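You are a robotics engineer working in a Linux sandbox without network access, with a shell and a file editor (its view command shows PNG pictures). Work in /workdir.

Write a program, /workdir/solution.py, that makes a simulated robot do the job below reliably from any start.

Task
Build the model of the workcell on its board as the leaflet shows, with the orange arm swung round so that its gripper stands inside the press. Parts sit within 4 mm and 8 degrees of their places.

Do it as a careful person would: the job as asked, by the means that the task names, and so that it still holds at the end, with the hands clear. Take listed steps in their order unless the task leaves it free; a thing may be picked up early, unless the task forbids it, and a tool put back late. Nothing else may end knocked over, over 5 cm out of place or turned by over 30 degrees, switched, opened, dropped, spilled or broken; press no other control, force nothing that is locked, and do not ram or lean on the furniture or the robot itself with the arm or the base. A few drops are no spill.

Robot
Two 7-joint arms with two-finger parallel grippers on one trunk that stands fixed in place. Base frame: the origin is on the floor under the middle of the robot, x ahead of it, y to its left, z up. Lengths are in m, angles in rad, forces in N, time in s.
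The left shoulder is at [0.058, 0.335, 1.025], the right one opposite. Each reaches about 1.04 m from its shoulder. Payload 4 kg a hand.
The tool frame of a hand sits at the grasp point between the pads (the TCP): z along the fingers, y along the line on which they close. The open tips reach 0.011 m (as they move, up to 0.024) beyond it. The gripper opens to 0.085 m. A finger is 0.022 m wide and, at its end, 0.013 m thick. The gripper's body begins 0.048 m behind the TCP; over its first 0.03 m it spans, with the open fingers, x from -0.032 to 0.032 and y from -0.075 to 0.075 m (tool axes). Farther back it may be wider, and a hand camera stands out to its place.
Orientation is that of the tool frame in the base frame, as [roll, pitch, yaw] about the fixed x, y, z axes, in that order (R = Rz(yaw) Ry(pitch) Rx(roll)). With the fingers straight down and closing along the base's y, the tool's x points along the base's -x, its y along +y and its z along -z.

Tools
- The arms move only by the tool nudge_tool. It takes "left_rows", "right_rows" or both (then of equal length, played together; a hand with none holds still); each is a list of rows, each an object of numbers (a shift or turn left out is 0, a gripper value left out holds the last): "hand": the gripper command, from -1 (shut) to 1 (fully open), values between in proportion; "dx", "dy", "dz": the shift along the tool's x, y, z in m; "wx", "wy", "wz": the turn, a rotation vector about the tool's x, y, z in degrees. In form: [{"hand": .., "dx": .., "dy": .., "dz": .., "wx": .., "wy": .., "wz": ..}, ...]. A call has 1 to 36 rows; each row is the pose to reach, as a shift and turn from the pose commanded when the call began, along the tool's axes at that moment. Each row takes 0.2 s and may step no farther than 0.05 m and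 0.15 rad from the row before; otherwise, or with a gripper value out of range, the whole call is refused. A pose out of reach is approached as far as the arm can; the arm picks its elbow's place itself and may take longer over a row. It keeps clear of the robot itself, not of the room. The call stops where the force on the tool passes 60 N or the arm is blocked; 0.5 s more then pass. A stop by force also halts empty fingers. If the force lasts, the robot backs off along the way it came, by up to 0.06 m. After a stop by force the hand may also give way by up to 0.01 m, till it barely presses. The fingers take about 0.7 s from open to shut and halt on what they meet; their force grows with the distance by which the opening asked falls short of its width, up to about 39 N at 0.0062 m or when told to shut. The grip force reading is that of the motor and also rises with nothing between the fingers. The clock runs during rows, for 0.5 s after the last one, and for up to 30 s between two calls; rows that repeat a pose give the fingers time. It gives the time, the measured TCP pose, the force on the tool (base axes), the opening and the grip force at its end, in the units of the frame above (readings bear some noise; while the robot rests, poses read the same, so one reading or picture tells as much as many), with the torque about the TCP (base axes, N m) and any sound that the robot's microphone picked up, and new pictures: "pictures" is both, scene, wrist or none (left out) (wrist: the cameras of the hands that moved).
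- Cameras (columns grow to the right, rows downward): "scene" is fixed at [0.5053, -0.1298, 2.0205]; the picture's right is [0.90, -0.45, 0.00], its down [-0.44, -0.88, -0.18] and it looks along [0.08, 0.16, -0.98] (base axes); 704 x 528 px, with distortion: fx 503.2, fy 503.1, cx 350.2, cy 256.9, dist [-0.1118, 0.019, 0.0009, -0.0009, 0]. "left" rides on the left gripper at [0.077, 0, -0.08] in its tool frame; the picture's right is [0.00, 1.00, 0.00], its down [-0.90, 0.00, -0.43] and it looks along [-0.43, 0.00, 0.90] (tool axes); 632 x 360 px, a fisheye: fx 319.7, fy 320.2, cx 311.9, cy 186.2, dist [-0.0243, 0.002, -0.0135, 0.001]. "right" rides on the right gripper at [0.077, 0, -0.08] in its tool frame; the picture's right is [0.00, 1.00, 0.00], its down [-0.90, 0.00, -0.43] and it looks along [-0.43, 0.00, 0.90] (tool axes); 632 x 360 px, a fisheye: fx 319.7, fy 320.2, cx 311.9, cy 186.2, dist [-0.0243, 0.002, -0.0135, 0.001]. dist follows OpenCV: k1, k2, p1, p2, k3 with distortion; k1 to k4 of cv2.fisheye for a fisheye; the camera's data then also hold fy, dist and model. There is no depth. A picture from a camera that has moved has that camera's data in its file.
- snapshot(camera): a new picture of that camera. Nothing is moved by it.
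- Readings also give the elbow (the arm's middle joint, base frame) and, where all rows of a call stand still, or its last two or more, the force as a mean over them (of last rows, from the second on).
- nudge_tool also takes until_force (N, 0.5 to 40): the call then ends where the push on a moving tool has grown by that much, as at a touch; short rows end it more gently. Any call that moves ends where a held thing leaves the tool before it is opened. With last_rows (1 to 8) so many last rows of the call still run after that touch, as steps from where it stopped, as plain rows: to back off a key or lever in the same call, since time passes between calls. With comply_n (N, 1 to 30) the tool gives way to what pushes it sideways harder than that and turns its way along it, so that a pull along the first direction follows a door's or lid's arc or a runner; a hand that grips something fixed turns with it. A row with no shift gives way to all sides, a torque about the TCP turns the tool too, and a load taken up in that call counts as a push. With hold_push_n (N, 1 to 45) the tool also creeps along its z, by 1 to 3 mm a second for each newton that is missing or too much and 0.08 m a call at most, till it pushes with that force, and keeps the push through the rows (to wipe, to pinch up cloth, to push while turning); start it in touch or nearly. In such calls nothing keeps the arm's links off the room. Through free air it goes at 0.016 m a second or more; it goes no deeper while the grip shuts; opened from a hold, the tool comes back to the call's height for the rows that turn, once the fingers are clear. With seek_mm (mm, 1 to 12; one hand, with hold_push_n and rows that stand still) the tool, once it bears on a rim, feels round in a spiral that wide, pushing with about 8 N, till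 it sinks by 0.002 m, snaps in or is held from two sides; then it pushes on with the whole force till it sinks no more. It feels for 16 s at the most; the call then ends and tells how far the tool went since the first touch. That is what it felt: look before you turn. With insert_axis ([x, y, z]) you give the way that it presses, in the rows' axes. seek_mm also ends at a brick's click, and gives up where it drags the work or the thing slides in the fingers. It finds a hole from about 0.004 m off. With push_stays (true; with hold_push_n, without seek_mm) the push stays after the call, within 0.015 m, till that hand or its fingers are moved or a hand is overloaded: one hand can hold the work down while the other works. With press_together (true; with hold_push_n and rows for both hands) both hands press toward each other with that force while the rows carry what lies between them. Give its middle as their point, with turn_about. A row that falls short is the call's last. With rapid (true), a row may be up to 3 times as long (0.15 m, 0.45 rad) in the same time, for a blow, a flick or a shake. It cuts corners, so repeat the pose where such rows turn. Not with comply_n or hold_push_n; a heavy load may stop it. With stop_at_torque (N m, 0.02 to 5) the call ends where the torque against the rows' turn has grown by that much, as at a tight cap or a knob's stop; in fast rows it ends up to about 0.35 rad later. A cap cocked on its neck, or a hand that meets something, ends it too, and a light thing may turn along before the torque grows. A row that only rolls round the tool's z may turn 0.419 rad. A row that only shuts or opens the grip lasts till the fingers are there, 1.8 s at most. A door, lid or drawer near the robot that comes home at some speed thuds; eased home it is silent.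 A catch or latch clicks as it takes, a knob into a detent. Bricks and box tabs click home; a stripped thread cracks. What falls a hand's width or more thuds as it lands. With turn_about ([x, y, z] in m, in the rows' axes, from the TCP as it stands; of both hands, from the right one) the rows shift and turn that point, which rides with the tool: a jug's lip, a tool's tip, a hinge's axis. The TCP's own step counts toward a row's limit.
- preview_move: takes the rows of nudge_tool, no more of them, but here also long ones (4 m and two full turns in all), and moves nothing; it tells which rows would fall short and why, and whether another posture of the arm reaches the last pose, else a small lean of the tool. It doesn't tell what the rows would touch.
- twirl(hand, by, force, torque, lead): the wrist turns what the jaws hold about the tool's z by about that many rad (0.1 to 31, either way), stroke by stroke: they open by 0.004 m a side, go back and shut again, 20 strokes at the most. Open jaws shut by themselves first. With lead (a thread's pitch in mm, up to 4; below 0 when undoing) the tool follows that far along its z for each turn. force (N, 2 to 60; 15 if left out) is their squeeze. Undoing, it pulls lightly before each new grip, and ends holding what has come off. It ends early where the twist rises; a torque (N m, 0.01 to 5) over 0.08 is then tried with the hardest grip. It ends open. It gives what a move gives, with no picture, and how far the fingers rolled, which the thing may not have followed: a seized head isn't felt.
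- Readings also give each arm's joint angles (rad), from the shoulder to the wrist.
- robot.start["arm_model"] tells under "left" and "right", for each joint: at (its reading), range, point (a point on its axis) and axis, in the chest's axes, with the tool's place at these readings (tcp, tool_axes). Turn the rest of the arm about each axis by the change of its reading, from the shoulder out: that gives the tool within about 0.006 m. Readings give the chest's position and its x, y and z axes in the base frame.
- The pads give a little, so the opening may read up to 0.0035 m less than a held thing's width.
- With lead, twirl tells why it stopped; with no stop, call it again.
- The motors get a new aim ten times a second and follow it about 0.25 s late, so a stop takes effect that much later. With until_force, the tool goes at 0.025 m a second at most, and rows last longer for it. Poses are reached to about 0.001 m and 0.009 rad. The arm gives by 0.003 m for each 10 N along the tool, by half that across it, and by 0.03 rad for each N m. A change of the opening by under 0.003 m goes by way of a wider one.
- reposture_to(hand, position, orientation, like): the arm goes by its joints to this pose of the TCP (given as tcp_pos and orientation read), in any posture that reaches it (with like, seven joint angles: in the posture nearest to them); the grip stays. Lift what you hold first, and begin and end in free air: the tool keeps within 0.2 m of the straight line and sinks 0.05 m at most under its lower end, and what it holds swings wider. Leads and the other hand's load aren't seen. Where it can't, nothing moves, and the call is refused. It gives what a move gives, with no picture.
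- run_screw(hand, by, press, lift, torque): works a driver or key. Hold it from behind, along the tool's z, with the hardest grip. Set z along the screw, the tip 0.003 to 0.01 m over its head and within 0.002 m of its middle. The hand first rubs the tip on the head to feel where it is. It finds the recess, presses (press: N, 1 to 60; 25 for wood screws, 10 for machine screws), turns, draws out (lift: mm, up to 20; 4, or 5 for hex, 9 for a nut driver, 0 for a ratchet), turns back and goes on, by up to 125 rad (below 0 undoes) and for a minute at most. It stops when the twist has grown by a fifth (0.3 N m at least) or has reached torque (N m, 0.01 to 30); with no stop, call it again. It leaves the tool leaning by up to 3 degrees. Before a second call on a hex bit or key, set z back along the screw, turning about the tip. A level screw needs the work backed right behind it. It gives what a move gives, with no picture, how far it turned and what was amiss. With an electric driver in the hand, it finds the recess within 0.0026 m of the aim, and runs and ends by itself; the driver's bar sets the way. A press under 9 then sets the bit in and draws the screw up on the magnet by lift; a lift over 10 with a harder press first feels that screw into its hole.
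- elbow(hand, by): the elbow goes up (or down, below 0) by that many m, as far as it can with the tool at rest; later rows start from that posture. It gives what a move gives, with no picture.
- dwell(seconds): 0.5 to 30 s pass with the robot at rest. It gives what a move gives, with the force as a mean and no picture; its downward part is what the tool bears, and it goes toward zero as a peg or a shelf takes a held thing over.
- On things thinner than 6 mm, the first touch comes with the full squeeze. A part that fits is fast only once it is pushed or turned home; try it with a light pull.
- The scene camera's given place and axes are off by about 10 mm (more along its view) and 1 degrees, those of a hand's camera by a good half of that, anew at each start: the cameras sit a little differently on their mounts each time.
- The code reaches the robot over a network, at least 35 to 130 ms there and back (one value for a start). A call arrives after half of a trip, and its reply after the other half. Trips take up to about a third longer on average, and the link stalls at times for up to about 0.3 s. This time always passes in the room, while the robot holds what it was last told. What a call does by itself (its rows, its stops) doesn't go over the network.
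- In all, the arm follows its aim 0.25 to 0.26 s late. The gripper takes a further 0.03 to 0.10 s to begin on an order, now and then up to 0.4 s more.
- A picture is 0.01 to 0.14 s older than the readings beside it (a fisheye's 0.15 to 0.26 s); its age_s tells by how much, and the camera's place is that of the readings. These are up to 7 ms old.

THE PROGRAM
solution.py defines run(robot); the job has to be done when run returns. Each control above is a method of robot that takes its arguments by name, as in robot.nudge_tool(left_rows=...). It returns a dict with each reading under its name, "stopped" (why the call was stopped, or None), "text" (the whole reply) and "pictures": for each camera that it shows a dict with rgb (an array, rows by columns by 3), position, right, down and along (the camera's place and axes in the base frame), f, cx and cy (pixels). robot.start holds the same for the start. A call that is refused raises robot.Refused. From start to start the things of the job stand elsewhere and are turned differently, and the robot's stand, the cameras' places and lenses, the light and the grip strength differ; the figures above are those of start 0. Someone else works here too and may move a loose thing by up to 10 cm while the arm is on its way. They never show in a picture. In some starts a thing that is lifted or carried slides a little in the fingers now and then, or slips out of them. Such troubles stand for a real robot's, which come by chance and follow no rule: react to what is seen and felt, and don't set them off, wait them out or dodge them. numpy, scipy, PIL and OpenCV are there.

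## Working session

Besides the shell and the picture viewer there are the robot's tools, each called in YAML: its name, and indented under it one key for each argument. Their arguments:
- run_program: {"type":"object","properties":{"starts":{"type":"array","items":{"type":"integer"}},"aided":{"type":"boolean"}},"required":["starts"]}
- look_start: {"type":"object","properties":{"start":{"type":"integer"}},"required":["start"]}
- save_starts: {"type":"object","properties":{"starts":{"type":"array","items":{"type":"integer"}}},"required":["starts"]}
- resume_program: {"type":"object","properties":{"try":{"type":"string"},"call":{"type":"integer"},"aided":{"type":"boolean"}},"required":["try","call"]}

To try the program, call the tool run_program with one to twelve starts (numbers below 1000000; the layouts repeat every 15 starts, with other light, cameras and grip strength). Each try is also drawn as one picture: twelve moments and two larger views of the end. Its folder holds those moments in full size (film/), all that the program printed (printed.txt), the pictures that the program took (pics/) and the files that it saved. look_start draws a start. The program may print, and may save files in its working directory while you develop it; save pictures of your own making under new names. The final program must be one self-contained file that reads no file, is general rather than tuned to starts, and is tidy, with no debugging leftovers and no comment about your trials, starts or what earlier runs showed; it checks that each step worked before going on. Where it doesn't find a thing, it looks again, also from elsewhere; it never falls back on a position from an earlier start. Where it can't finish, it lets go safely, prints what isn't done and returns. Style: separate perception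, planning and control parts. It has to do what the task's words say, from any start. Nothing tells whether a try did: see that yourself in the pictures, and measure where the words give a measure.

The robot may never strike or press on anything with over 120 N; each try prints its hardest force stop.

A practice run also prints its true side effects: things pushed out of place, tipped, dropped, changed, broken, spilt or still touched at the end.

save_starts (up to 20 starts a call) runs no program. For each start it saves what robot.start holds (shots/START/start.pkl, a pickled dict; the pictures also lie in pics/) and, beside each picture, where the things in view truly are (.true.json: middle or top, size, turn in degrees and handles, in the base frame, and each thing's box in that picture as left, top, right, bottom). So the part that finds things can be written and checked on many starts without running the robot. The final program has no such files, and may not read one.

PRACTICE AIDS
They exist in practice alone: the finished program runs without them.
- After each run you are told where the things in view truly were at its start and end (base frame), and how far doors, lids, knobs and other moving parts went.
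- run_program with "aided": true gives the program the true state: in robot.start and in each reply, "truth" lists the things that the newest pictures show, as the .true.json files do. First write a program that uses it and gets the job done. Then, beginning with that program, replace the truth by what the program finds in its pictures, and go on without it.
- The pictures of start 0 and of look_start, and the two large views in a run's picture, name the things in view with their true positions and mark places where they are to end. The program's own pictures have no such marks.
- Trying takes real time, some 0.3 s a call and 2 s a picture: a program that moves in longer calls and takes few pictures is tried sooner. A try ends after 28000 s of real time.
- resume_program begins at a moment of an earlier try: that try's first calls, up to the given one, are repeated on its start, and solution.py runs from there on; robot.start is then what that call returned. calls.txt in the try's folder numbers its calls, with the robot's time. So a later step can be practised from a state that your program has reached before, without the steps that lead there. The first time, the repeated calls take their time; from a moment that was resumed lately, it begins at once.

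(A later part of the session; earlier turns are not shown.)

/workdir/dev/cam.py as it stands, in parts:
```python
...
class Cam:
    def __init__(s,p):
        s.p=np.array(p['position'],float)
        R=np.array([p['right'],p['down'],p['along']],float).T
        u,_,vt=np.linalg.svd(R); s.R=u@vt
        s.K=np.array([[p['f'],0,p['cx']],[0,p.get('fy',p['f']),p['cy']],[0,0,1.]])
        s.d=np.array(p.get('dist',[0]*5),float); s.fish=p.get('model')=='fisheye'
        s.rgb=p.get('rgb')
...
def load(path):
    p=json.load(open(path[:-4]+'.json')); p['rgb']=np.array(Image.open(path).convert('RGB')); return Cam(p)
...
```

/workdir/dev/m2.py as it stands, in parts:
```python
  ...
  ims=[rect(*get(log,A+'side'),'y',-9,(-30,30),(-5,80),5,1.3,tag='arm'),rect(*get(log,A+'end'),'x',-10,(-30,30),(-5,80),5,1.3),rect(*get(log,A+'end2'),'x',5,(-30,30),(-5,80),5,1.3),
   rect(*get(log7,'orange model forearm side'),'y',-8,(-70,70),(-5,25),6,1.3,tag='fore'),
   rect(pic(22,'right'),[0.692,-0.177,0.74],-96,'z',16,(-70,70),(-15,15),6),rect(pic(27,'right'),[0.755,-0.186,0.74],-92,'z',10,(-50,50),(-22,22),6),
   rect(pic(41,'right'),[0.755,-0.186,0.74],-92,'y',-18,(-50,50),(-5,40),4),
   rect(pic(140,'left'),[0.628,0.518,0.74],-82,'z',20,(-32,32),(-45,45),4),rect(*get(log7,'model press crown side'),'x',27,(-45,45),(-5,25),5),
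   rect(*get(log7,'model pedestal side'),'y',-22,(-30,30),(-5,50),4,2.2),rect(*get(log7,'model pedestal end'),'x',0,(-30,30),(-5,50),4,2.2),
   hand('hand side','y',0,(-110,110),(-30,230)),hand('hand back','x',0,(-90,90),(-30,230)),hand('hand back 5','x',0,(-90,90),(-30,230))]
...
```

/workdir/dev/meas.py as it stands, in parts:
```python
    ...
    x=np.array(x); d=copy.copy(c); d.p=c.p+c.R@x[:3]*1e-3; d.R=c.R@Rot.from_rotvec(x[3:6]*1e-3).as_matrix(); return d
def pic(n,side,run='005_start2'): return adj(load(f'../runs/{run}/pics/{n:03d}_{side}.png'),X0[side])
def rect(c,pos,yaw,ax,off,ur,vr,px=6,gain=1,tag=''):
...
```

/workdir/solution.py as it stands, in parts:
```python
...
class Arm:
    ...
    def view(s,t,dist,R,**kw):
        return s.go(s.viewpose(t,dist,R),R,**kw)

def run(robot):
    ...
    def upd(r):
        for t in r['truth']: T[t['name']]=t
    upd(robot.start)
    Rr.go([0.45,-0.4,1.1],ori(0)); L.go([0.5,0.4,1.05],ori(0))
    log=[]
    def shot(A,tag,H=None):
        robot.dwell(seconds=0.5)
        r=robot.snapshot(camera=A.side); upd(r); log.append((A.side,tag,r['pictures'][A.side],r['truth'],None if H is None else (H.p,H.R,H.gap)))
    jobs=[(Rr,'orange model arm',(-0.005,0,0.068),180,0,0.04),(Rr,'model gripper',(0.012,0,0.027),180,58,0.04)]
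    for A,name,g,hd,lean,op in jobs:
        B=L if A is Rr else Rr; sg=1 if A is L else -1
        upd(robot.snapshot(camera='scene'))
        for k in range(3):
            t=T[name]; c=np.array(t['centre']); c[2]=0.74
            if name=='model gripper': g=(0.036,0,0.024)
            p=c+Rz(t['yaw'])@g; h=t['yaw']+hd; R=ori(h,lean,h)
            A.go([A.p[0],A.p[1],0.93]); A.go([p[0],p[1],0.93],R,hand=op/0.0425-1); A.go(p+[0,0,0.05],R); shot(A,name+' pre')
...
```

View /workdir/v/a.png

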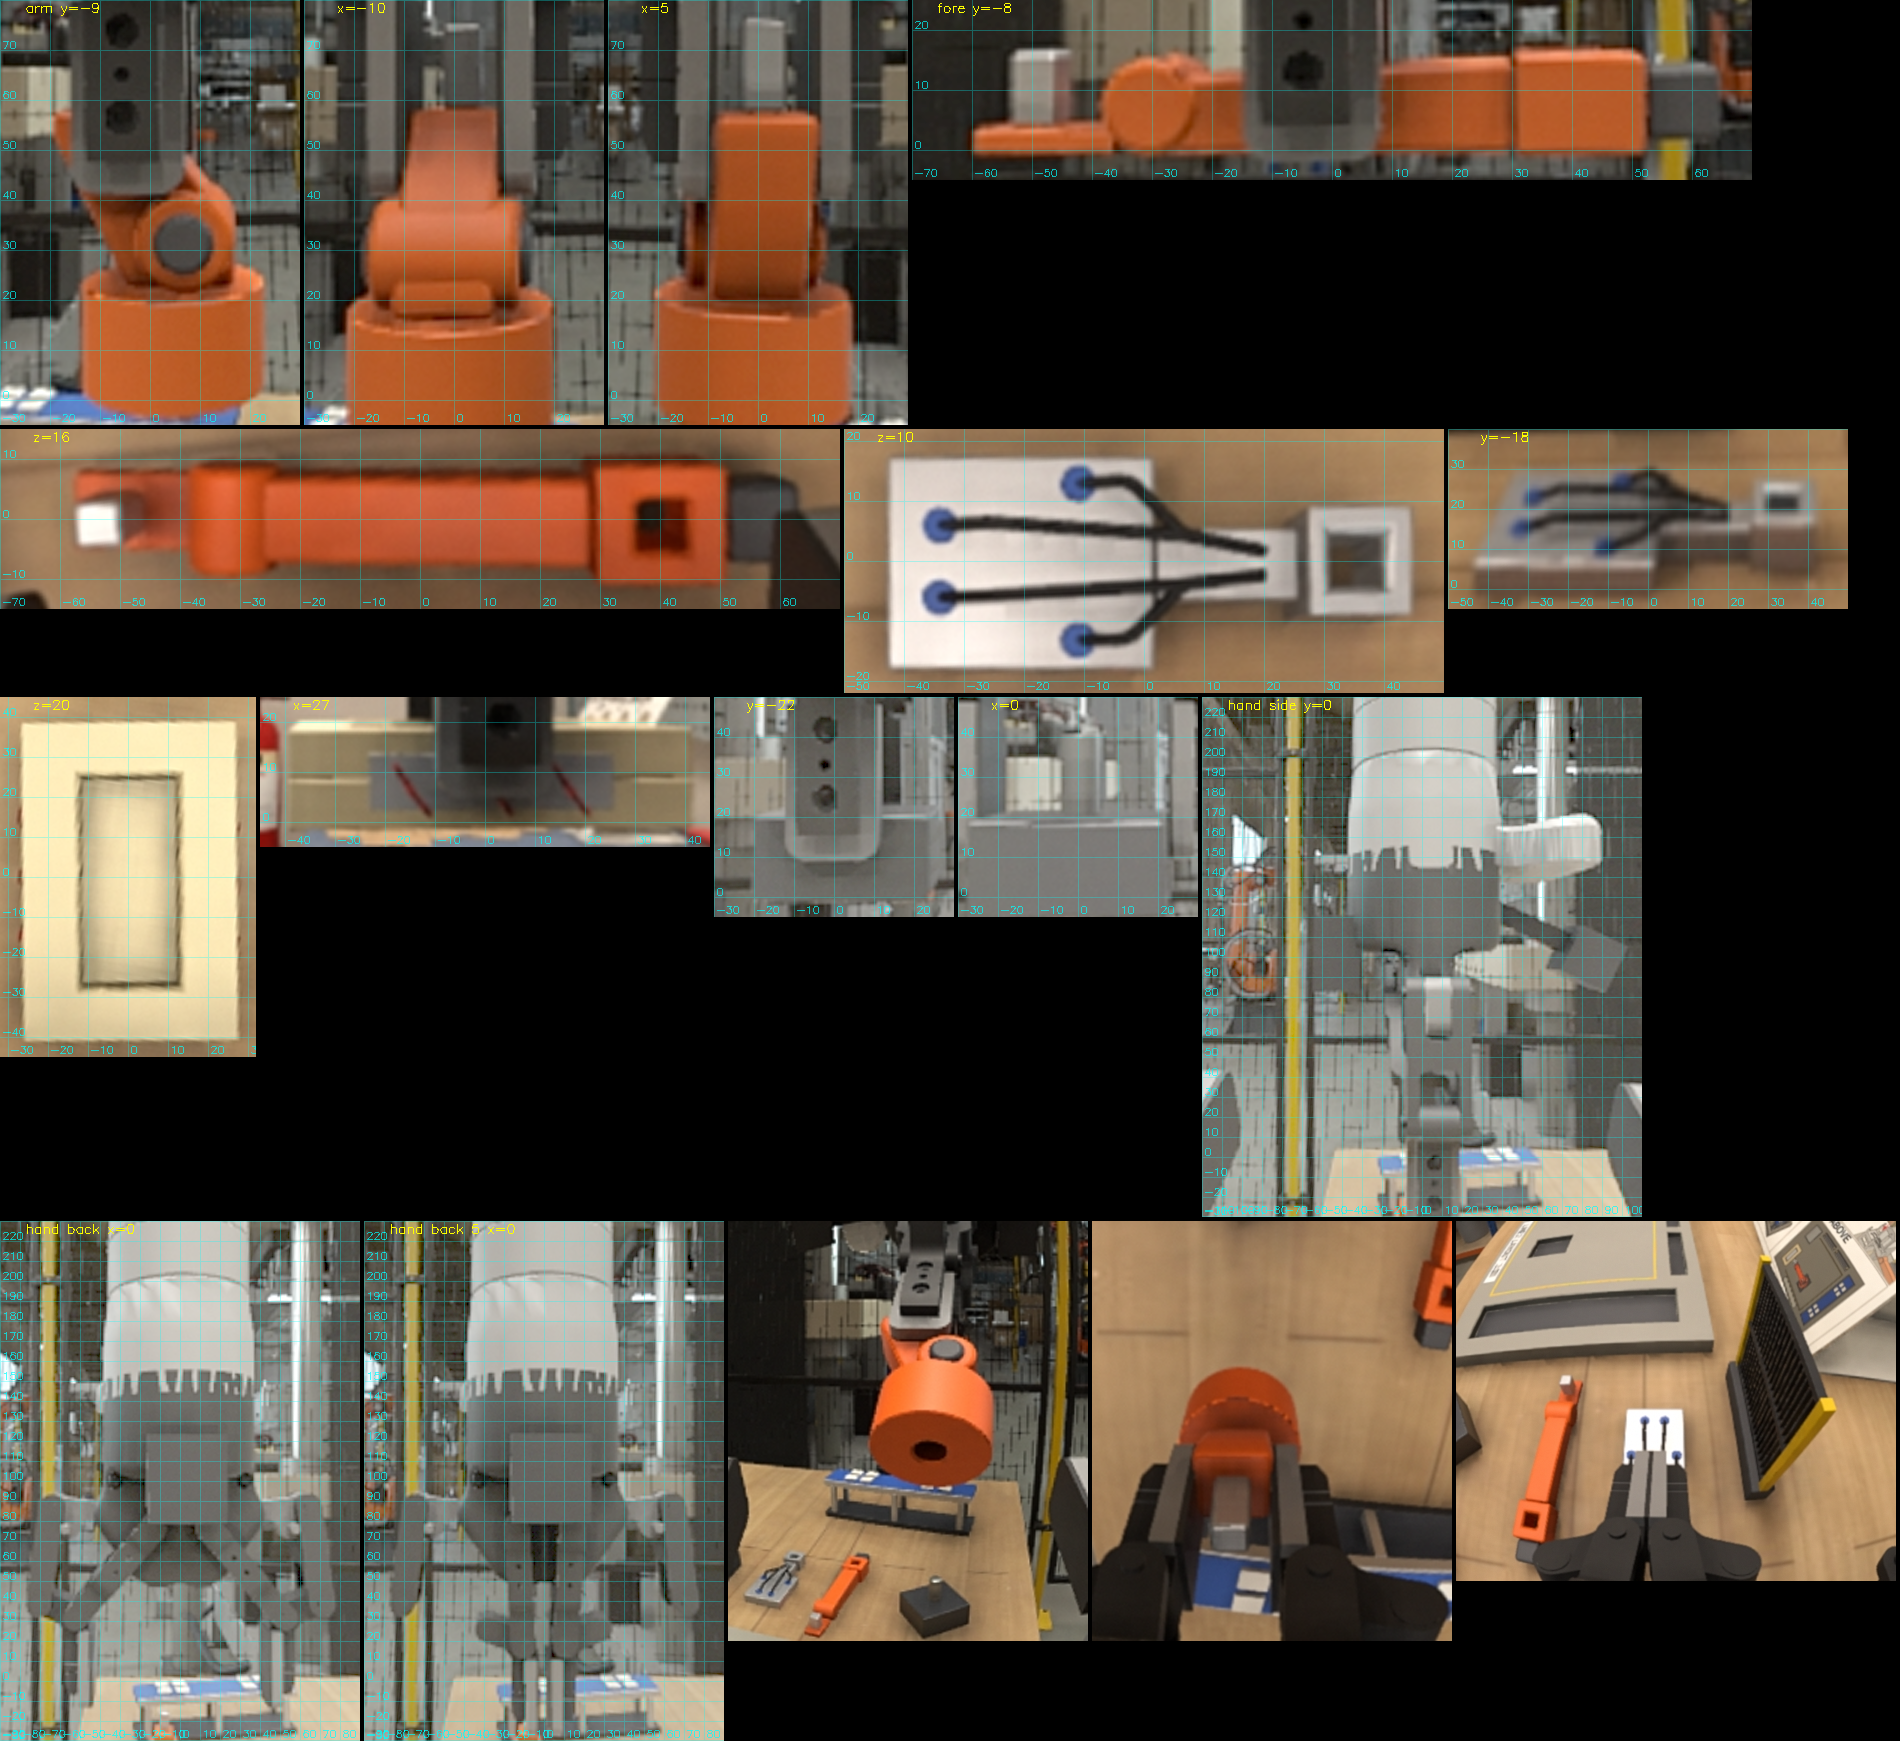

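```bash
cd /workdir
mkdir -p src; cat > src/00_head.py <<'E'
"""Builds the workcell model on its layout board, step by step as the leaflet shows.

The file has four parts: the shapes of the things, perception, planning and control.
Poses are 4 x 4 matrices in the base frame, in metres; shapes are written down in millimetres.
"""
import itertools

import cv2
import numpy as np
from scipy.ndimage import map_coordinates, maximum_filter
from scipy.spatial import ConvexHull
from scipy.spatial.transform import Rotation

MM = 0.001
UP = np.array([0.0, 0.0, 1.0])


def frame(position=(0, 0, 0), yaw=0.0, rotation=None):
    """A pose from a position, a turn about z in degrees and a rotation that precedes that turn."""
    pose = np.eye(4)
    c, s = np.cos(np.radians(yaw)), np.sin(np.radians(yaw))
    pose[:2, :2] = [[c, -s], [s, c]]
    if rotation is not None:
        pose[:3, :3] = pose[:3, :3] @ rotation
    pose[:3, 3] = position
    return pose


def spin(vector):
    return Rotation.from_rotvec(vector).as_matrix()


def turn_of(rotation):
    return Rotation.from_matrix(rotation[:3, :3]).as_rotvec()


def inverse(pose):
    return frame(-pose[:3, 3] @ pose[:3, :3], rotation=pose[:3, :3].T)


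def apply(pose, points):
    return np.asarray(points, float) @ pose[:3, :3].T + pose[:3, 3]


def shifted(pose, shift):
    return frame(pose[:3, 3] + shift, rotation=pose[:3, :3])


def moved(pose, step, pivot):
    """The pose after a shift step[:3] and a turn step[3:] about the pivot."""
    rotation = spin(step[3:])
    return frame(pivot + step[:3] + rotation @ (pose[:3, 3] - pivot), rotation=rotation @ pose[:3, :3])


def step_between(start, end):
    """Shift of the origin and rotation vector that lead from one pose to the other."""
    return np.r_[end[:3, 3] - start[:3, 3], turn_of(end[:3, :3] @ start[:3, :3].T)]


def yaw_of(pose):
    return np.degrees(np.arctan2(pose[1, 0] - pose[0, 1], pose[0, 0] + pose[1, 1]))


def tilt_of(pose):
    return np.degrees(np.arccos(np.clip(pose[2, 2], -1, 1)))


def wrap(degrees):
    return (degrees + 180) % 360 - 180


def unit(vectors):
    return vectors / np.maximum(np.linalg.norm(vectors, axis=-1, keepdims=True), 1e-12)


E
cat > src/10_shapes.py <<'E'
# ======================================================================================
# Shapes
# ======================================================================================

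(NOTHING, WOOD, BOARD, POCKET, BLACK, SLATE, GREY, STEEL, WHITE, CREAM, ORANGE, BLUE, YELLOW,
 BARS) = range(14)


class Solid:
    """A convex body of one material, given by its corners in mm."""

    def __init__(self, corners, material, smooth=False, crisp=True):
        self.corners = np.asarray(corners, float) * MM
        self.material, self.smooth, self.crisp = material, smooth, crisp
        hull = ConvexHull(self.corners)
        planes, face = np.unique(hull.equations.round(6) + 0.0, axis=0, return_inverse=True)
        self.normals, self.offsets = planes[:, :3], -planes[:, 3]
        self.triangles = self.corners[hull.simplices]
        self.triangle_normals = hull.equations[:, :3]
        face = face.ravel()
        self.edges = [self.corners[np.delete(hull.simplices[i], k)]
                      for i, others in enumerate(hull.neighbors) for k, j in enumerate(others)
                      if i < j and self.normals[face[i]] @ self.normals[face[j]] < 0.9999]

    def depth(self, points):
        """Roughly how far the points lie outside; below zero inside."""
        return (points @ self.normals.T - self.offsets).max(1)

    def crossing(self, origin, rays):
        """Where the rays go in and out, and by which faces."""
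        along = rays @ self.normals.T
        reach = (self.offsets - self.normals @ origin) / np.where(np.abs(along) < 1e-12, 1e-12, along)
        enter, leave = np.where(along <= -1e-12, reach, -np.inf), np.where(along > -1e-12, reach, np.inf)
        first, last, rows = enter.argmax(1), leave.argmin(1), np.arange(len(rays))
        return enter[rows, first], leave[rows, last], first, last


def box(xs, ys, zs, material, **how):
    """A box; a single number stands for a span that is centred on zero."""
    spans = [(-span / 2, span / 2) if np.isscalar(span) else span for span in (xs, ys, zs)]
    return Solid(list(itertools.product(*spans)), material, **how)


def block(x, y, size_x, size_y, zs, material, **how):
    return box((x - size_x / 2, x + size_x / 2), (y - size_y / 2, y + size_y / 2), zs, material, **how)


def disc(a, b, radius):
    count = 24 if radius > 6 else 12
    angles = (np.arange(count) + 0.5) * 2 * np.pi / count
    radius = radius * 2 / (1 + np.cos(np.pi / count))
    return np.c_[a + radius * np.cos(angles), b + radius * np.sin(angles)]


def post(x, y, radius, zs, material, **how):
    return Solid([(a, b, z) for a, b in disc(x, y, radius) for z in zs], material, smooth=True, **how)


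def slab(profile, width, material, **how):
    """An outline in the x-z plane, drawn out along y."""
    return Solid([(x, y, z) for x, z in profile for y in (-width / 2, width / 2)], material, **how)


def both(*values):
    """The values with every choice of signs."""
    return list(itertools.product(*[(-value, value) for value in values]))


class Shape:
    """A union of solids, less some hollows."""

    def __init__(self, solids, hollows=(), spacing=1.5):
        self.solids, self.hollows = solids, hollows
        self.corners = np.vstack([solid.corners for solid in solids])
        self.low, self.high = self.corners.min(0), self.corners.max(0)
        self.middle = (self.low + self.high) / 2
        self.radius = np.linalg.norm(self.corners - self.middle, axis=1).max()
        if spacing:
            self._sample_edges(spacing * MM)
            self._sample_faces(max(3 * MM, 1.5 * spacing * MM))

    def depth(self, points):
        depth = np.min([solid.depth(points) for solid in self.solids], axis=0)
        return np.max([depth] + [-hollow.depth(points) for hollow in self.hollows], axis=0)

    def _sample_edges(self, spacing):
        points, tangents = [], []
        for solid in [*self.solids, *self.hollows]:
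            for start, end in solid.edges if solid.crisp else ():
                count = max(1, int(np.linalg.norm(end - start) / spacing))
                points.append(start + (end - start) * ((np.arange(count) + 0.5) / count)[:, None])
                tangents.append(np.tile(unit(end - start), (count, 1)))
        points, tangents = np.vstack(points), np.vstack(tangents)
        keep = np.abs(self.depth(points)) < 0.1 * MM
        self.edge_points, self.edge_tangents = points[keep], tangents[keep]

    def _sample_faces(self, spacing):
        random = np.random.default_rng(0)
        found = []
        for solid, sign in [(solid, 1) for solid in self.solids] + [(hollow, -1) for hollow in self.hollows]:
            sides = solid.triangles[:, 1:] - solid.triangles[:, :1]
            areas = np.linalg.norm(np.cross(sides[:, 0], sides[:, 1]), axis=1) / 2
            which = random.choice(len(areas), int(4 * areas.sum() / spacing ** 2) + 4, p=areas / areas.sum())
            points = np.einsum("ij,ijk->ik", random.dirichlet(np.ones(3), len(which)), solid.triangles[which])
            found.append(np.c_[points, sign * solid.triangle_normals[which], np.full(len(which), solid.material)])
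        found = np.vstack(found)
        outside = self.depth(found[:, :3] + found[:, 3:6] * 0.2 * MM) > 0
        found = found[outside & (self.depth(found[:, :3] - found[:, 3:6] * 0.2 * MM) < 0)]
        found = found[np.unique(np.floor(found[:, :3] / spacing + 0.37), axis=0, return_index=True)[1]]
        self.face_points, self.face_normals, self.face_materials = found[:, :3], found[:, 3:6], found[:, 6].astype(int)

    def cast(self, pose, origin, rays):
        """For unit rays from one origin: distance, normal, material and smoothness of the first hit."""
        origin, rays = apply(inverse(pose), origin), rays @ pose[:3, :3]
        distance, normal = np.full(len(rays), np.inf), np.zeros((len(rays), 3))
        material, smooth = np.zeros(len(rays), int), np.zeros(len(rays), bool)
        offset = self.middle - origin
        near = np.flatnonzero(offset @ offset - (rays @ offset) ** 2 < self.radius ** 2)
        hollows = [hollow.crossing(origin, rays[near]) for hollow in self.hollows]
        for solid in self.solids if len(near) else ():
            enter, leave, face, _ = solid.crossing(origin, rays[near])
            facing, stuff = solid.normals[face], np.full(len(near), solid.material)
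            for hollow, (start, end, _, wall) in zip(self.hollows, hollows):
                through = (start <= enter + 1e-6) & (enter < end)
                enter = np.where(through, end, enter)
                facing[through], stuff[through] = -hollow.normals[wall[through]], hollow.material
            hit = (enter > 0) & (enter < leave - 1e-6) & (enter < distance[near])
            rows = near[hit]
            distance[rows], normal[rows], material[rows], smooth[rows] = enter[hit], facing[hit], stuff[hit], solid.smooth
        return distance, normal @ pose[:3, :3].T, material, smooth


# The board's frame lies in its top face. Each part's frame lies in its underside, on the axis
# of the foot or socket by which it is fitted, and is parallel to the board's in the finished model.
BOARD_THICKNESS, POCKET_DEPTH, POCKET_PLAY = 14, 8, 1.4
POCKETS = {"conveyor": (158, 0, 42, 180), "vat": (-128, 62, 50, 60), "press": (-128, -45, 54, 76),
           "left fence": (-35, 95, 90, 14), "right fence": (70, 95, 90, 14), "pedestal": (35, -45, 44, 44)}

SHAPES = {
    "board": Shape(
        [box(400, 230, (-BOARD_THICKNESS, 0), BOARD, crisp=False)],
        [block(x, y, a + POCKET_PLAY, b + POCKET_PLAY, (-POCKET_DEPTH, 0), POCKET)
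         for x, y, a, b in POCKETS.values()], spacing=3),
    "conveyor": Shape(
        [box(42, 180, (0, 4), BLACK), box(42, 180, (40, 48), STEEL), box(37, 181, (46, 50), BLUE)]
        + [block(x, y, 6, 6, (4, 40), STEEL) for x in (-17, 17) for y in (-80, 0, 80)]
        + [block(x, y, 13, 14, (50, 53.5), WHITE) for x, y in both(9, 39.5) + both(9, 59.5)], spacing=2),
    "vat": Shape(
        [box(50, 60, (0, 86), GREY), slab([(-25, 86), (-10, 98), (10, 98), (25, 86)], 58, GREY)], spacing=2),
    "press": Shape(
        [box(54, 76, (0, 20), BLACK), box(50, 70, (20, 52), CREAM), box(42, 46, (52, 68), STEEL)]
        + [block(x, y, 17, 12, (68, 69.5), WHITE, crisp=False) for x in (-10, 10) for y in (-15, 0, 15)]
        + [post(x, y, 3.7, (52, 112), STEEL) for x, y in both(20, 31)]
        + [post(x, y, 2.2, (112, 121), STEEL) for x, y in both(20, 31)], spacing=2),
    "fence": Shape(
        [box(90, 14, (0, 15), BLACK), box(80, 4, (96, 100), BLACK), box(80, 4, (58, 62), BLACK),
         box(80, 4, (15, 28), BLACK), box(80, 1.5, (28, 96), BARS, crisp=False)]
        + [block(x, 0, 5, 5, (15, 100), YELLOW) for x in (-42.5, 42.5)]),
    "pedestal": Shape([box(44, 44, (0, 22), SLATE), post(0, 0, 5, (22, 43), STEEL)]),
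    "arm": Shape(
        [post(0, 0, 19, (0, 22), ORANGE), slab(disc(2, 32, 10.5), 30, ORANGE, smooth=True),
         slab(disc(2, 32, 6), 34, SLATE, smooth=True),
         slab([(-11, 22), (11, 22), (11, 34), (-5, 58), (-24, 58), (-24, 52)], 18, ORANGE),
         block(-15, 0, 8, 8, (58, 75), STEEL)], spacing=1.2),
    "forearm": Shape(
        [box(22, 20, (0, 17), ORANGE), box((11, 23), 14, (2, 15), SLATE),
         slab([(-11, 0), (-11, 15.5), (-66, 13), (-66, 0)], 15, ORANGE),
         slab(disc(-72, 8, 8), 18, ORANGE, smooth=True), box((-103, -72), 14, (0, 4), ORANGE),
         block(-92, 0, 8, 8, (4, 16.5), STEEL)],
        [box(9, 9, (0, 17), ORANGE)], spacing=1.2),
    "gripper": Shape(
        [box(17, 17, (0, 13), STEEL), box((-34, -8), 12, (0, 6), STEEL), box((-77.5, -33.5), 36, (0, 6), STEEL)]
        + [post(x, y, 3, (6, 9), BLUE) for x, side in ((-68.5, 6), (-45.5, 13)) for y in (-side, side)],
        [box(9, 9, (0, 13), STEEL)], spacing=1.2),
    "crown": Shape([box(54, 80, (0, 20), CREAM)], [box(25.4, 53.4, (13, 20), CREAM)]),
    "cabinet": Shape([box(24, 52, (0, 40), GREY)]),
}


def fingertip(gap):
    """How far the fingertips reach beyond the TCP at an opening."""
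    return 0.011 + 0.0545 * (np.sqrt(1 - ((gap / 2 - 0.0044) / 0.0572) ** 2) - 0.746)


def hand_boxes(gap):
    """The hand in its tool frame as rows of lowest and highest corners; fingers first."""
    half, tip = gap / 2 / MM, fingertip(gap) / MM
    paired = [(-11.5, half, tip - 40, 11.5, half + 13.5, tip),
              (-16, half + 1, tip - 60, 16, half + 35, tip - 38),
              (-20, max(half - 4, 0), -70, 20, half + 22, tip - 52),
              (-9, 60, -92, 9, 78, -33)]
    single = [(-32, -38, -100, 32, 38, -48), (-20, -75, -95, 20, 75, -70), (-42, -42, -350, 42, 42, -95),
              (35, -22, -122, 100, 22, -80), (35, -48, -172, 92, 48, -138), (-60, -22, -124, -30, 22, -80)]
    rows = [row for x0, y0, z0, x1, y1, z1 in paired
            for row in ((x0, y0, z0, x1, y1, z1), (x0, -y1, z0, x1, -y0, z1))]
    return np.array(rows + single).reshape(-1, 2, 3) * MM


E
cat > src/20_see.py <<'E'
# ======================================================================================
# Perception
# ======================================================================================

class View:
    """One picture of a hand's fisheye camera, with the camera's pose and that of the tool."""

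    def __init__(self, picture, tool, gap, pose):
        self.rgb = np.asarray(picture["rgb"])
        self.focal = np.array([picture["f"], picture.get("fy", picture["f"])])
        self.centre = np.array([picture["cx"], picture["cy"]])
        self.bend = np.asarray(picture["dist"], float)
        self.tool, self.gap, self.pose = tool, gap, pose
        self.smooth = cv2.GaussianBlur(self.rgb.astype(np.float32), (0, 0), 0.6)
        self.free = self._unblocked()

    def project(self, points, pose=None):
        local = apply(inverse(self.pose if pose is None else pose), points)
        side = np.hypot(local[..., 0], local[..., 1]) + 1e-12
        angle = np.minimum(np.arctan2(side, local[..., 2]), 1.3)
        square = angle ** 2
        k1, k2, k3, k4 = self.bend[:4]
        scale = angle * (1 + square * (k1 + square * (k2 + square * (k3 + square * k4)))) / side
        return local[..., :2] * scale[..., None] * self.focal + self.centre

    def _unblocked(self):
        """The pixels that show the room: neither the fingers nor the dark corners."""
        height, width = self.rgb.shape[:2]
        free = np.zeros((height, width), np.uint8)
        cv2.circle(free, tuple(int(c) for c in self.centre), int(self.focal[0] * 0.98), 1, -1)
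        free[:4], free[-4:], free[:, :4], free[:, -4:] = 0, 0, 0, 0
        self.field = free.astype(bool)
        for low, high in hand_boxes(self.gap)[:8]:
            corners = np.array(list(itertools.product(*[np.linspace(a, b, 4) for a, b in zip(low, high)])))
            outline = cv2.convexHull(self.project(apply(self.tool, corners)).round().astype(np.int32))
            cv2.fillConvexPoly(free, outline, 0)
            cv2.polylines(free, [outline], True, 0, 5)
        return free.astype(bool)

    @staticmethod
    def lookup(image, pixels):
        columns = np.clip(pixels[..., 0] + 0.5, 0, image.shape[1] - 1).astype(int)
        return image[np.clip(pixels[..., 1] + 0.5, 0, image.shape[0] - 1).astype(int), columns]

    def hidden(self, points, others):
        """Which points lie behind the fingers or other things, or outside the picture."""
        hidden = ~self.lookup(self.free, self.project(points))
        rays = points - self.pose[:3, 3]
        for shape, pose in others:
            hidden |= shape.cast(pose, self.pose[:3, 3], unit(rays))[0] < np.linalg.norm(rays, axis=1) - MM
        return hidden


class Outline:
    """The edges of a shape that a view should show, as points with the direction across them."""

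    def __init__(self, view, shape, pose, others=(), lone=True):
        self.view, eye = view, view.pose[:3, 3]
        points = apply(pose, shape.edge_points)
        keep = np.flatnonzero(view.lookup(view.free, view.project(points)))
        points, tangents = points[keep], shape.edge_tangents[keep] @ pose[:3, :3].T
        reach, rays = np.linalg.norm(points - eye, axis=1), unit(points - eye)
        across = np.cross(rays, tangents)
        good = np.linalg.norm(across, axis=1) > 0.3
        across = unit(across)
        probes = unit(rays + across * (np.array([-2.4, -0.4, 0.4, 2.4]) / view.focal[0])[:, None, None])
        distance, normal, material, smooth = [
            values.reshape(4, len(keep), *values.shape[1:]) for values in shape.cast(pose, eye, probes.reshape(-1, 3))]
        distance = np.minimum(distance, 9.0)

        def differ(a, b):
            bent = (normal[a] * normal[b]).sum(1) < np.where(smooth[a] & smooth[b], 0.3, 0.9)
            spot = probes[b] * distance[b, :, None] - probes[a] * distance[a, :, None]
            apart = np.abs((spot * normal[a]).sum(1)) > 3 * MM
            return (material[a] != material[b]) | ((material[a] != NOTHING) & (bent | apart))

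        good &= differ(1, 2) & (np.abs(np.minimum(distance[1], distance[2]) - reach) < 1.5 * MM)
        if lone:
            good &= ~differ(0, 1) & ~differ(2, 3)
        for side in (-4, 4):
            aside = points[good] + across[good] * (side * reach[good] / view.focal[0])[:, None]
            good[good] = ~view.hidden(aside, others)
        self.local, self.materials = shape.edge_points[keep[good]], material[1:3, good]
        self.pixels = view.project(points[good])
        along = unit(view.project(points[good] + tangents[good] * 0.1 * MM) - self.pixels)
        self.across = np.c_[-along[:, 1], along[:, 0]]
        forward = view.project(points[good] + across[good] * 0.1 * MM) - self.pixels
        self.across *= np.sign((forward * self.across).sum(1))[:, None]
        self.points = points[good]

    def match(self, reach):
        """How far across each point the picture has its edge (pixels), and a weight for that."""
        steps = np.arange(-reach - 1, reach + 1.01, 0.5)
        if not len(self.points):
            return np.zeros(0), np.zeros(0)
        along = self.across[:, ::-1] * [1, -1]
        line = self.pixels[:, None] + self.across[:, None] * steps[:, None]
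        profile = 0
        for side in (-1, 0, 1):
            spots = (line + side * along[:, None]).astype(np.float32)
            profile = profile + cv2.remap(self.view.smooth, spots[..., 0], spots[..., 1], cv2.INTER_CUBIC) / 3
        strength = np.sqrt(((profile[:, 2:] - profile[:, :-2]) ** 2).mean(2))
        before, here, after = strength[:, :-2], strength[:, 1:-1], strength[:, 2:]
        merit = np.where((here >= before) & (here > after), here, 0) * np.exp(-0.5 * (steps[2:-2] / reach) ** 2)
        rows, best = np.arange(len(merit)), merit.argmax(1)
        before, here, after = before[rows, best], here[rows, best], after[rows, best]
        offset = steps[2:-2][best] + 0.25 * (after - before) / np.maximum(2 * here - before - after, 1e-6)
        weight = np.clip((here - 2.5) / 8, 0, 1) * (merit[rows, best] > 0)
        return np.where(weight > 0, offset, 0), weight

    def motion(self, pivot):
        """Pixels across the edges for each unit of shift, and of turn about the pivot."""
        shift = np.stack([((self.view.project(self.points + 1e-5 * axis) - self.pixels) * self.across).sum(1)
                          for axis in np.eye(3)], axis=1) / 1e-5
        return np.c_[shift, np.cross(self.points - pivot, shift)]


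def solve(rows, offsets, weights, stiffness, pull, scale):
    """Robust least squares with a prior. Gives the step and its information matrix."""
    step = np.zeros(rows.shape[1])
    for width in (3, 2, 1.4, 1, 1, 1):
        trust = weights / (1 + ((offsets - rows @ step) / (scale * width)) ** 2) ** 2 / (2 * scale) ** 2
        information = rows.T @ (rows * trust[:, None]) + stiffness
        step = np.linalg.solve(information, rows.T @ (offsets * trust) + stiffness @ pull)
    return step, information


def slack(shift, turn, axes=np.eye(3)):
    """The stiffness of a prior with these spreads (mm, degrees) along and about the given axes."""
    stiffness = np.zeros((6, 6))
    stiffness[:3, :3] = axes @ np.diag(1 / (np.ones(3) * shift * MM) ** 2) @ axes.T
    stiffness[3:, 3:] = axes @ np.diag(1 / np.radians(np.ones(3) * turn) ** 2) @ axes.T
    return stiffness


class Fit:
    """A fitted pose, the share of its edges that were found in place, their number and the pose's spread."""

    def __init__(self, pose, support, count, information):
        self.pose, self.support, self.count = pose, support, count
        self.spread = np.sqrt(np.diag(np.linalg.inv(information)))


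def fit_pose(views, shape, pose, stiffness, others=(), reaches=(5, 3, 2, 2), expected=None):
    """Moves a shape till its edges lie on those in the pictures."""
    expected = pose if expected is None else expected
    for reach in reaches:
        outlines = [Outline(view, shape, pose, others) for view in views]
        offsets, weights = np.hstack([outline.match(reach) for outline in outlines])
        rows = np.vstack([outline.motion(pose[:3, 3]) for outline in outlines])
        scale = reach / 4 + 0.3 * (len(views) > 1)
        step, information = solve(rows, offsets, weights, stiffness, step_between(pose, expected), scale)
        pose = moved(pose, step, pose[:3, 3])
    found = (np.abs(offsets - rows @ step) < 0.3 + scale) & (weights > 0.1)
    return Fit(pose, found.sum() / max(len(found), 1), len(found), information)


E
cat > dev/lib.py <<'E'
import glob,json,pickle,sys,time
from PIL import Image,ImageDraw
for _f in sorted(glob.glob('/workdir/src/*.py')): exec(compile(open(_f).read(),_f,'exec'))
np.set_printoptions(suppress=True,precision=2,linewidth=200)
_NOM=frame([0.077,0,-0.08],rotation=np.array([[0,1,0],[-0.903,0,-0.4296],[-0.4296,0,0.903]]).T)
X0=dict(left=[-0.3,0,-9.2,-19.5,-0.5,-1.8],right=[5.8,1.2,3.2,-0.7,2.8,-1.3])
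def mkview(p,side,gap=0.085):
    R=Rotation.from_matrix(np.array([p['right'],p['down'],p['along']]).T).as_matrix(); T=frame(p['position'],rotation=R); x=np.array(X0[side])*1e-3
    return View(p,T@inverse(_NOM),gap,T@frame(x[:3],rotation=spin(x[3:])))
def pic(n,side,run='005_start2'):
    f=f'/workdir/runs/{run}/pics/{n:03d}_{side}'; p=json.load(open(f+'.json')); p['rgb']=np.array(Image.open(f+'.png').convert('RGB')); return mkview(p,side)
NAMES={'model press':'press','model press crown':'crown','model cabinet':'cabinet','model vat':'vat','model conveyor':'conveyor','model fence':'fence','model pedestal':'pedestal','orange model arm':'arm','orange model forearm':'forearm','model gripper':'gripper','layout board':'board','model leaflet':'leaflet'}
def truepose(t):
    n=NAMES[t['name']]; T=frame(t['centre'],t['yaw']); return n,T@frame(-SHAPES[n].middle)
def overlay(view,items,z=3,pad=12,crop=True,lone=False,tag='',gain=1.0,maxw=None):
    os=[Outline(view,s,T,[o for o in items if o[1] is not T],lone) for s,T in items]
    px=np.vstack([o.pixels for o in os]) if crop else np.zeros((0,2))
    if len(px): lo=np.maximum(px.min(0)-pad,0).astype(int); hi=np.minimum(px.max(0)+pad,[632,360]).astype(int)
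    else: lo=np.array([0,0]); hi=np.array([632,360])
    if maxw: z=maxw/max(hi-lo)
    im=cv2.resize(view.rgb[lo[1]:hi[1],lo[0]:hi[0]],None,fx=z,fy=z,interpolation=cv2.INTER_CUBIC); im=(255*(im/255.)**(1/gain)).astype(np.uint8)
    for o in os:
        off,w=o.match(2)
        for p,a,b in zip((o.pixels-lo+.5)*z-.5,off,w):
            cv2.circle(im,tuple((p*16).astype(int)),14,(0,255,0) if abs(a)<.8 and b>.1 else (255,0,255),-1,cv2.LINE_AA,4)
    cv2.putText(im,tag,(3,12),0,0.45,(255,255,0),1,cv2.LINE_AA); return im
def pack(ims,out='/workdir/v/a.png',W=1900):
    x=y=h=0; pl=[]
    for im in ims:
        if x+im.shape[1]>W: x=0;y+=h+4;h=0
        pl.append((x,y,im)); x+=im.shape[1]+4; h=max(h,im.shape[0])
    C=np.zeros((y+h,max(x+im.shape[1] for x,y,im in pl),3),np.uint8)
    for x,y,im in pl: C[y:y+im.shape[0],x:x+im.shape[1]]=im
    Image.fromarray(C).save(out)
E
cd dev; cat > t1.py <<'E'
from lib import *
TR={}
for t in json.load(open('../shots/2/pics/000_scene.true.json'))['things']+json.load(open('../shots/2/pics/000_left.true.json'))['things']:
    n,T=truepose(t); TR[n+('L' if n=='fence' and T[1,3]>0 else '')]=(SHAPES[n],T)
TR['arm2']=(SHAPES['arm'],truepose(dict(name='orange model arm',centre=[0.544,-0.174,0.777],yaw=-81))[1])
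def lv(run,tag):
    l=[l for l in pickle.load(open(f'../runs/{run}_start2/log.pkl','rb')) if l[1]==tag][-1]
    t=[t for t in l[3] if t['name']==tag.rsplit(' ',1)[0]][0]; n,T=truepose(t)
    return mkview(l[2],l[0],l[4][2] if tag.endswith('held') else 0.085),SHAPES[n],T
def one(v,s,T,tag,w=370):
    t0=time.time(); f=fit_pose([v],s,T,slack(1.5,1),reaches=(6,4,3,2,2)); d=step_between(T,f.pose)
    print(tag,d[:3]*1e3,np.degrees(d[3:]),round(f.support,2),f.count,round(time.time()-t0,2))
    return overlay(v,[(s,f.pose)],tag=tag,maxw=w,gain=1.2)
if __name__=='__main__':
    ims=[]
    for n,k,side in (('arm',36,'right'),('arm2',57,'right'),('arm2',46,'right'),('arm2',41,'right'),('pedestal',41,'right'),('pedestal',57,'right'),('gripper',31,'right'),('gripper',66,'right')):
        ims.append(one(pic(k,side),*TR[n],f'{n}{k}'))
    for r,t in (('008','orange model arm side'),('008','orange model arm diag'),('008','orange model arm end2')): ims.append(one(*lv(r,t),t))
    ims.append(one(*lv('007','orange model forearm side'),'side',620)); ims.append(one(pic(36,'right'),*TR['forearm'],'f36',620)); ims.append(one(pic(41,'right'),*TR['forearm'],'f41',620)); ims.append(one(pic(41,'right'),*TR['gripper'],'g41',500))
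    pack(ims)
E
python3 t1.py
```

```text
arm36 [ 0.1   0.01 -0.01] [-0.    0.04 -0.03] 0.03 218 0.05
arm257 [-0.86 -0.59 -2.23] [0.31 1.44 0.01] 0.55 369 0.05
arm246 [ 0.49 -0.98 -0.34] [-0.56  0.65  0.5 ] 0.45 320 0.05
arm241 [-0.99  0.28 -0.98] [-0.08 -0.26  0.12] 0.52 256 0.05
pedestal41 [ 0.53  0.31 -2.56] [ 0.31 -0.66  0.56] 0.85 198 0.02
pedestal57 [-1.42 -0.75 -4.12] [ 0.06 -0.15  0.41] 0.97 236 0.02
gripper31 [-0.93 -0.36 -0.54] [ 1.26  0.18 -0.17] 0.66 287 0.04
gripper66 [ 0.33 -1.02 -0.39] [ 1.31 -0.26 -0.28] 0.75 252 0.04
orange model arm side [-1.35 -1.44 -0.78] [ 0.27 -0.48  0.21] 0.62 234 0.04
orange model arm diag [-0.81 -0.06 -0.01] [0.6  0.46 0.06] 0.5 363 0.04
orange model arm end2 [-1.49 -1.02 -0.64] [ 0.55 -0.26  0.24] 0.69 236 0.04
side [-0.8   1.06 -0.74] [-0.09  0.15  0.6 ] 0.67 189 0.03
f36 [ 1.76  0.17 -0.18] [-0.37 -1.3  -0.16] 0.6 396 0.03
f41 [-0.53  0.49 -2.35] [-0.42  0.41 -0.68] 0.67 421 0.03
g41 [-1.3   0.46 -1.77] [ 0.86 -0.06 -0.05] 0.51 379 0.03
```

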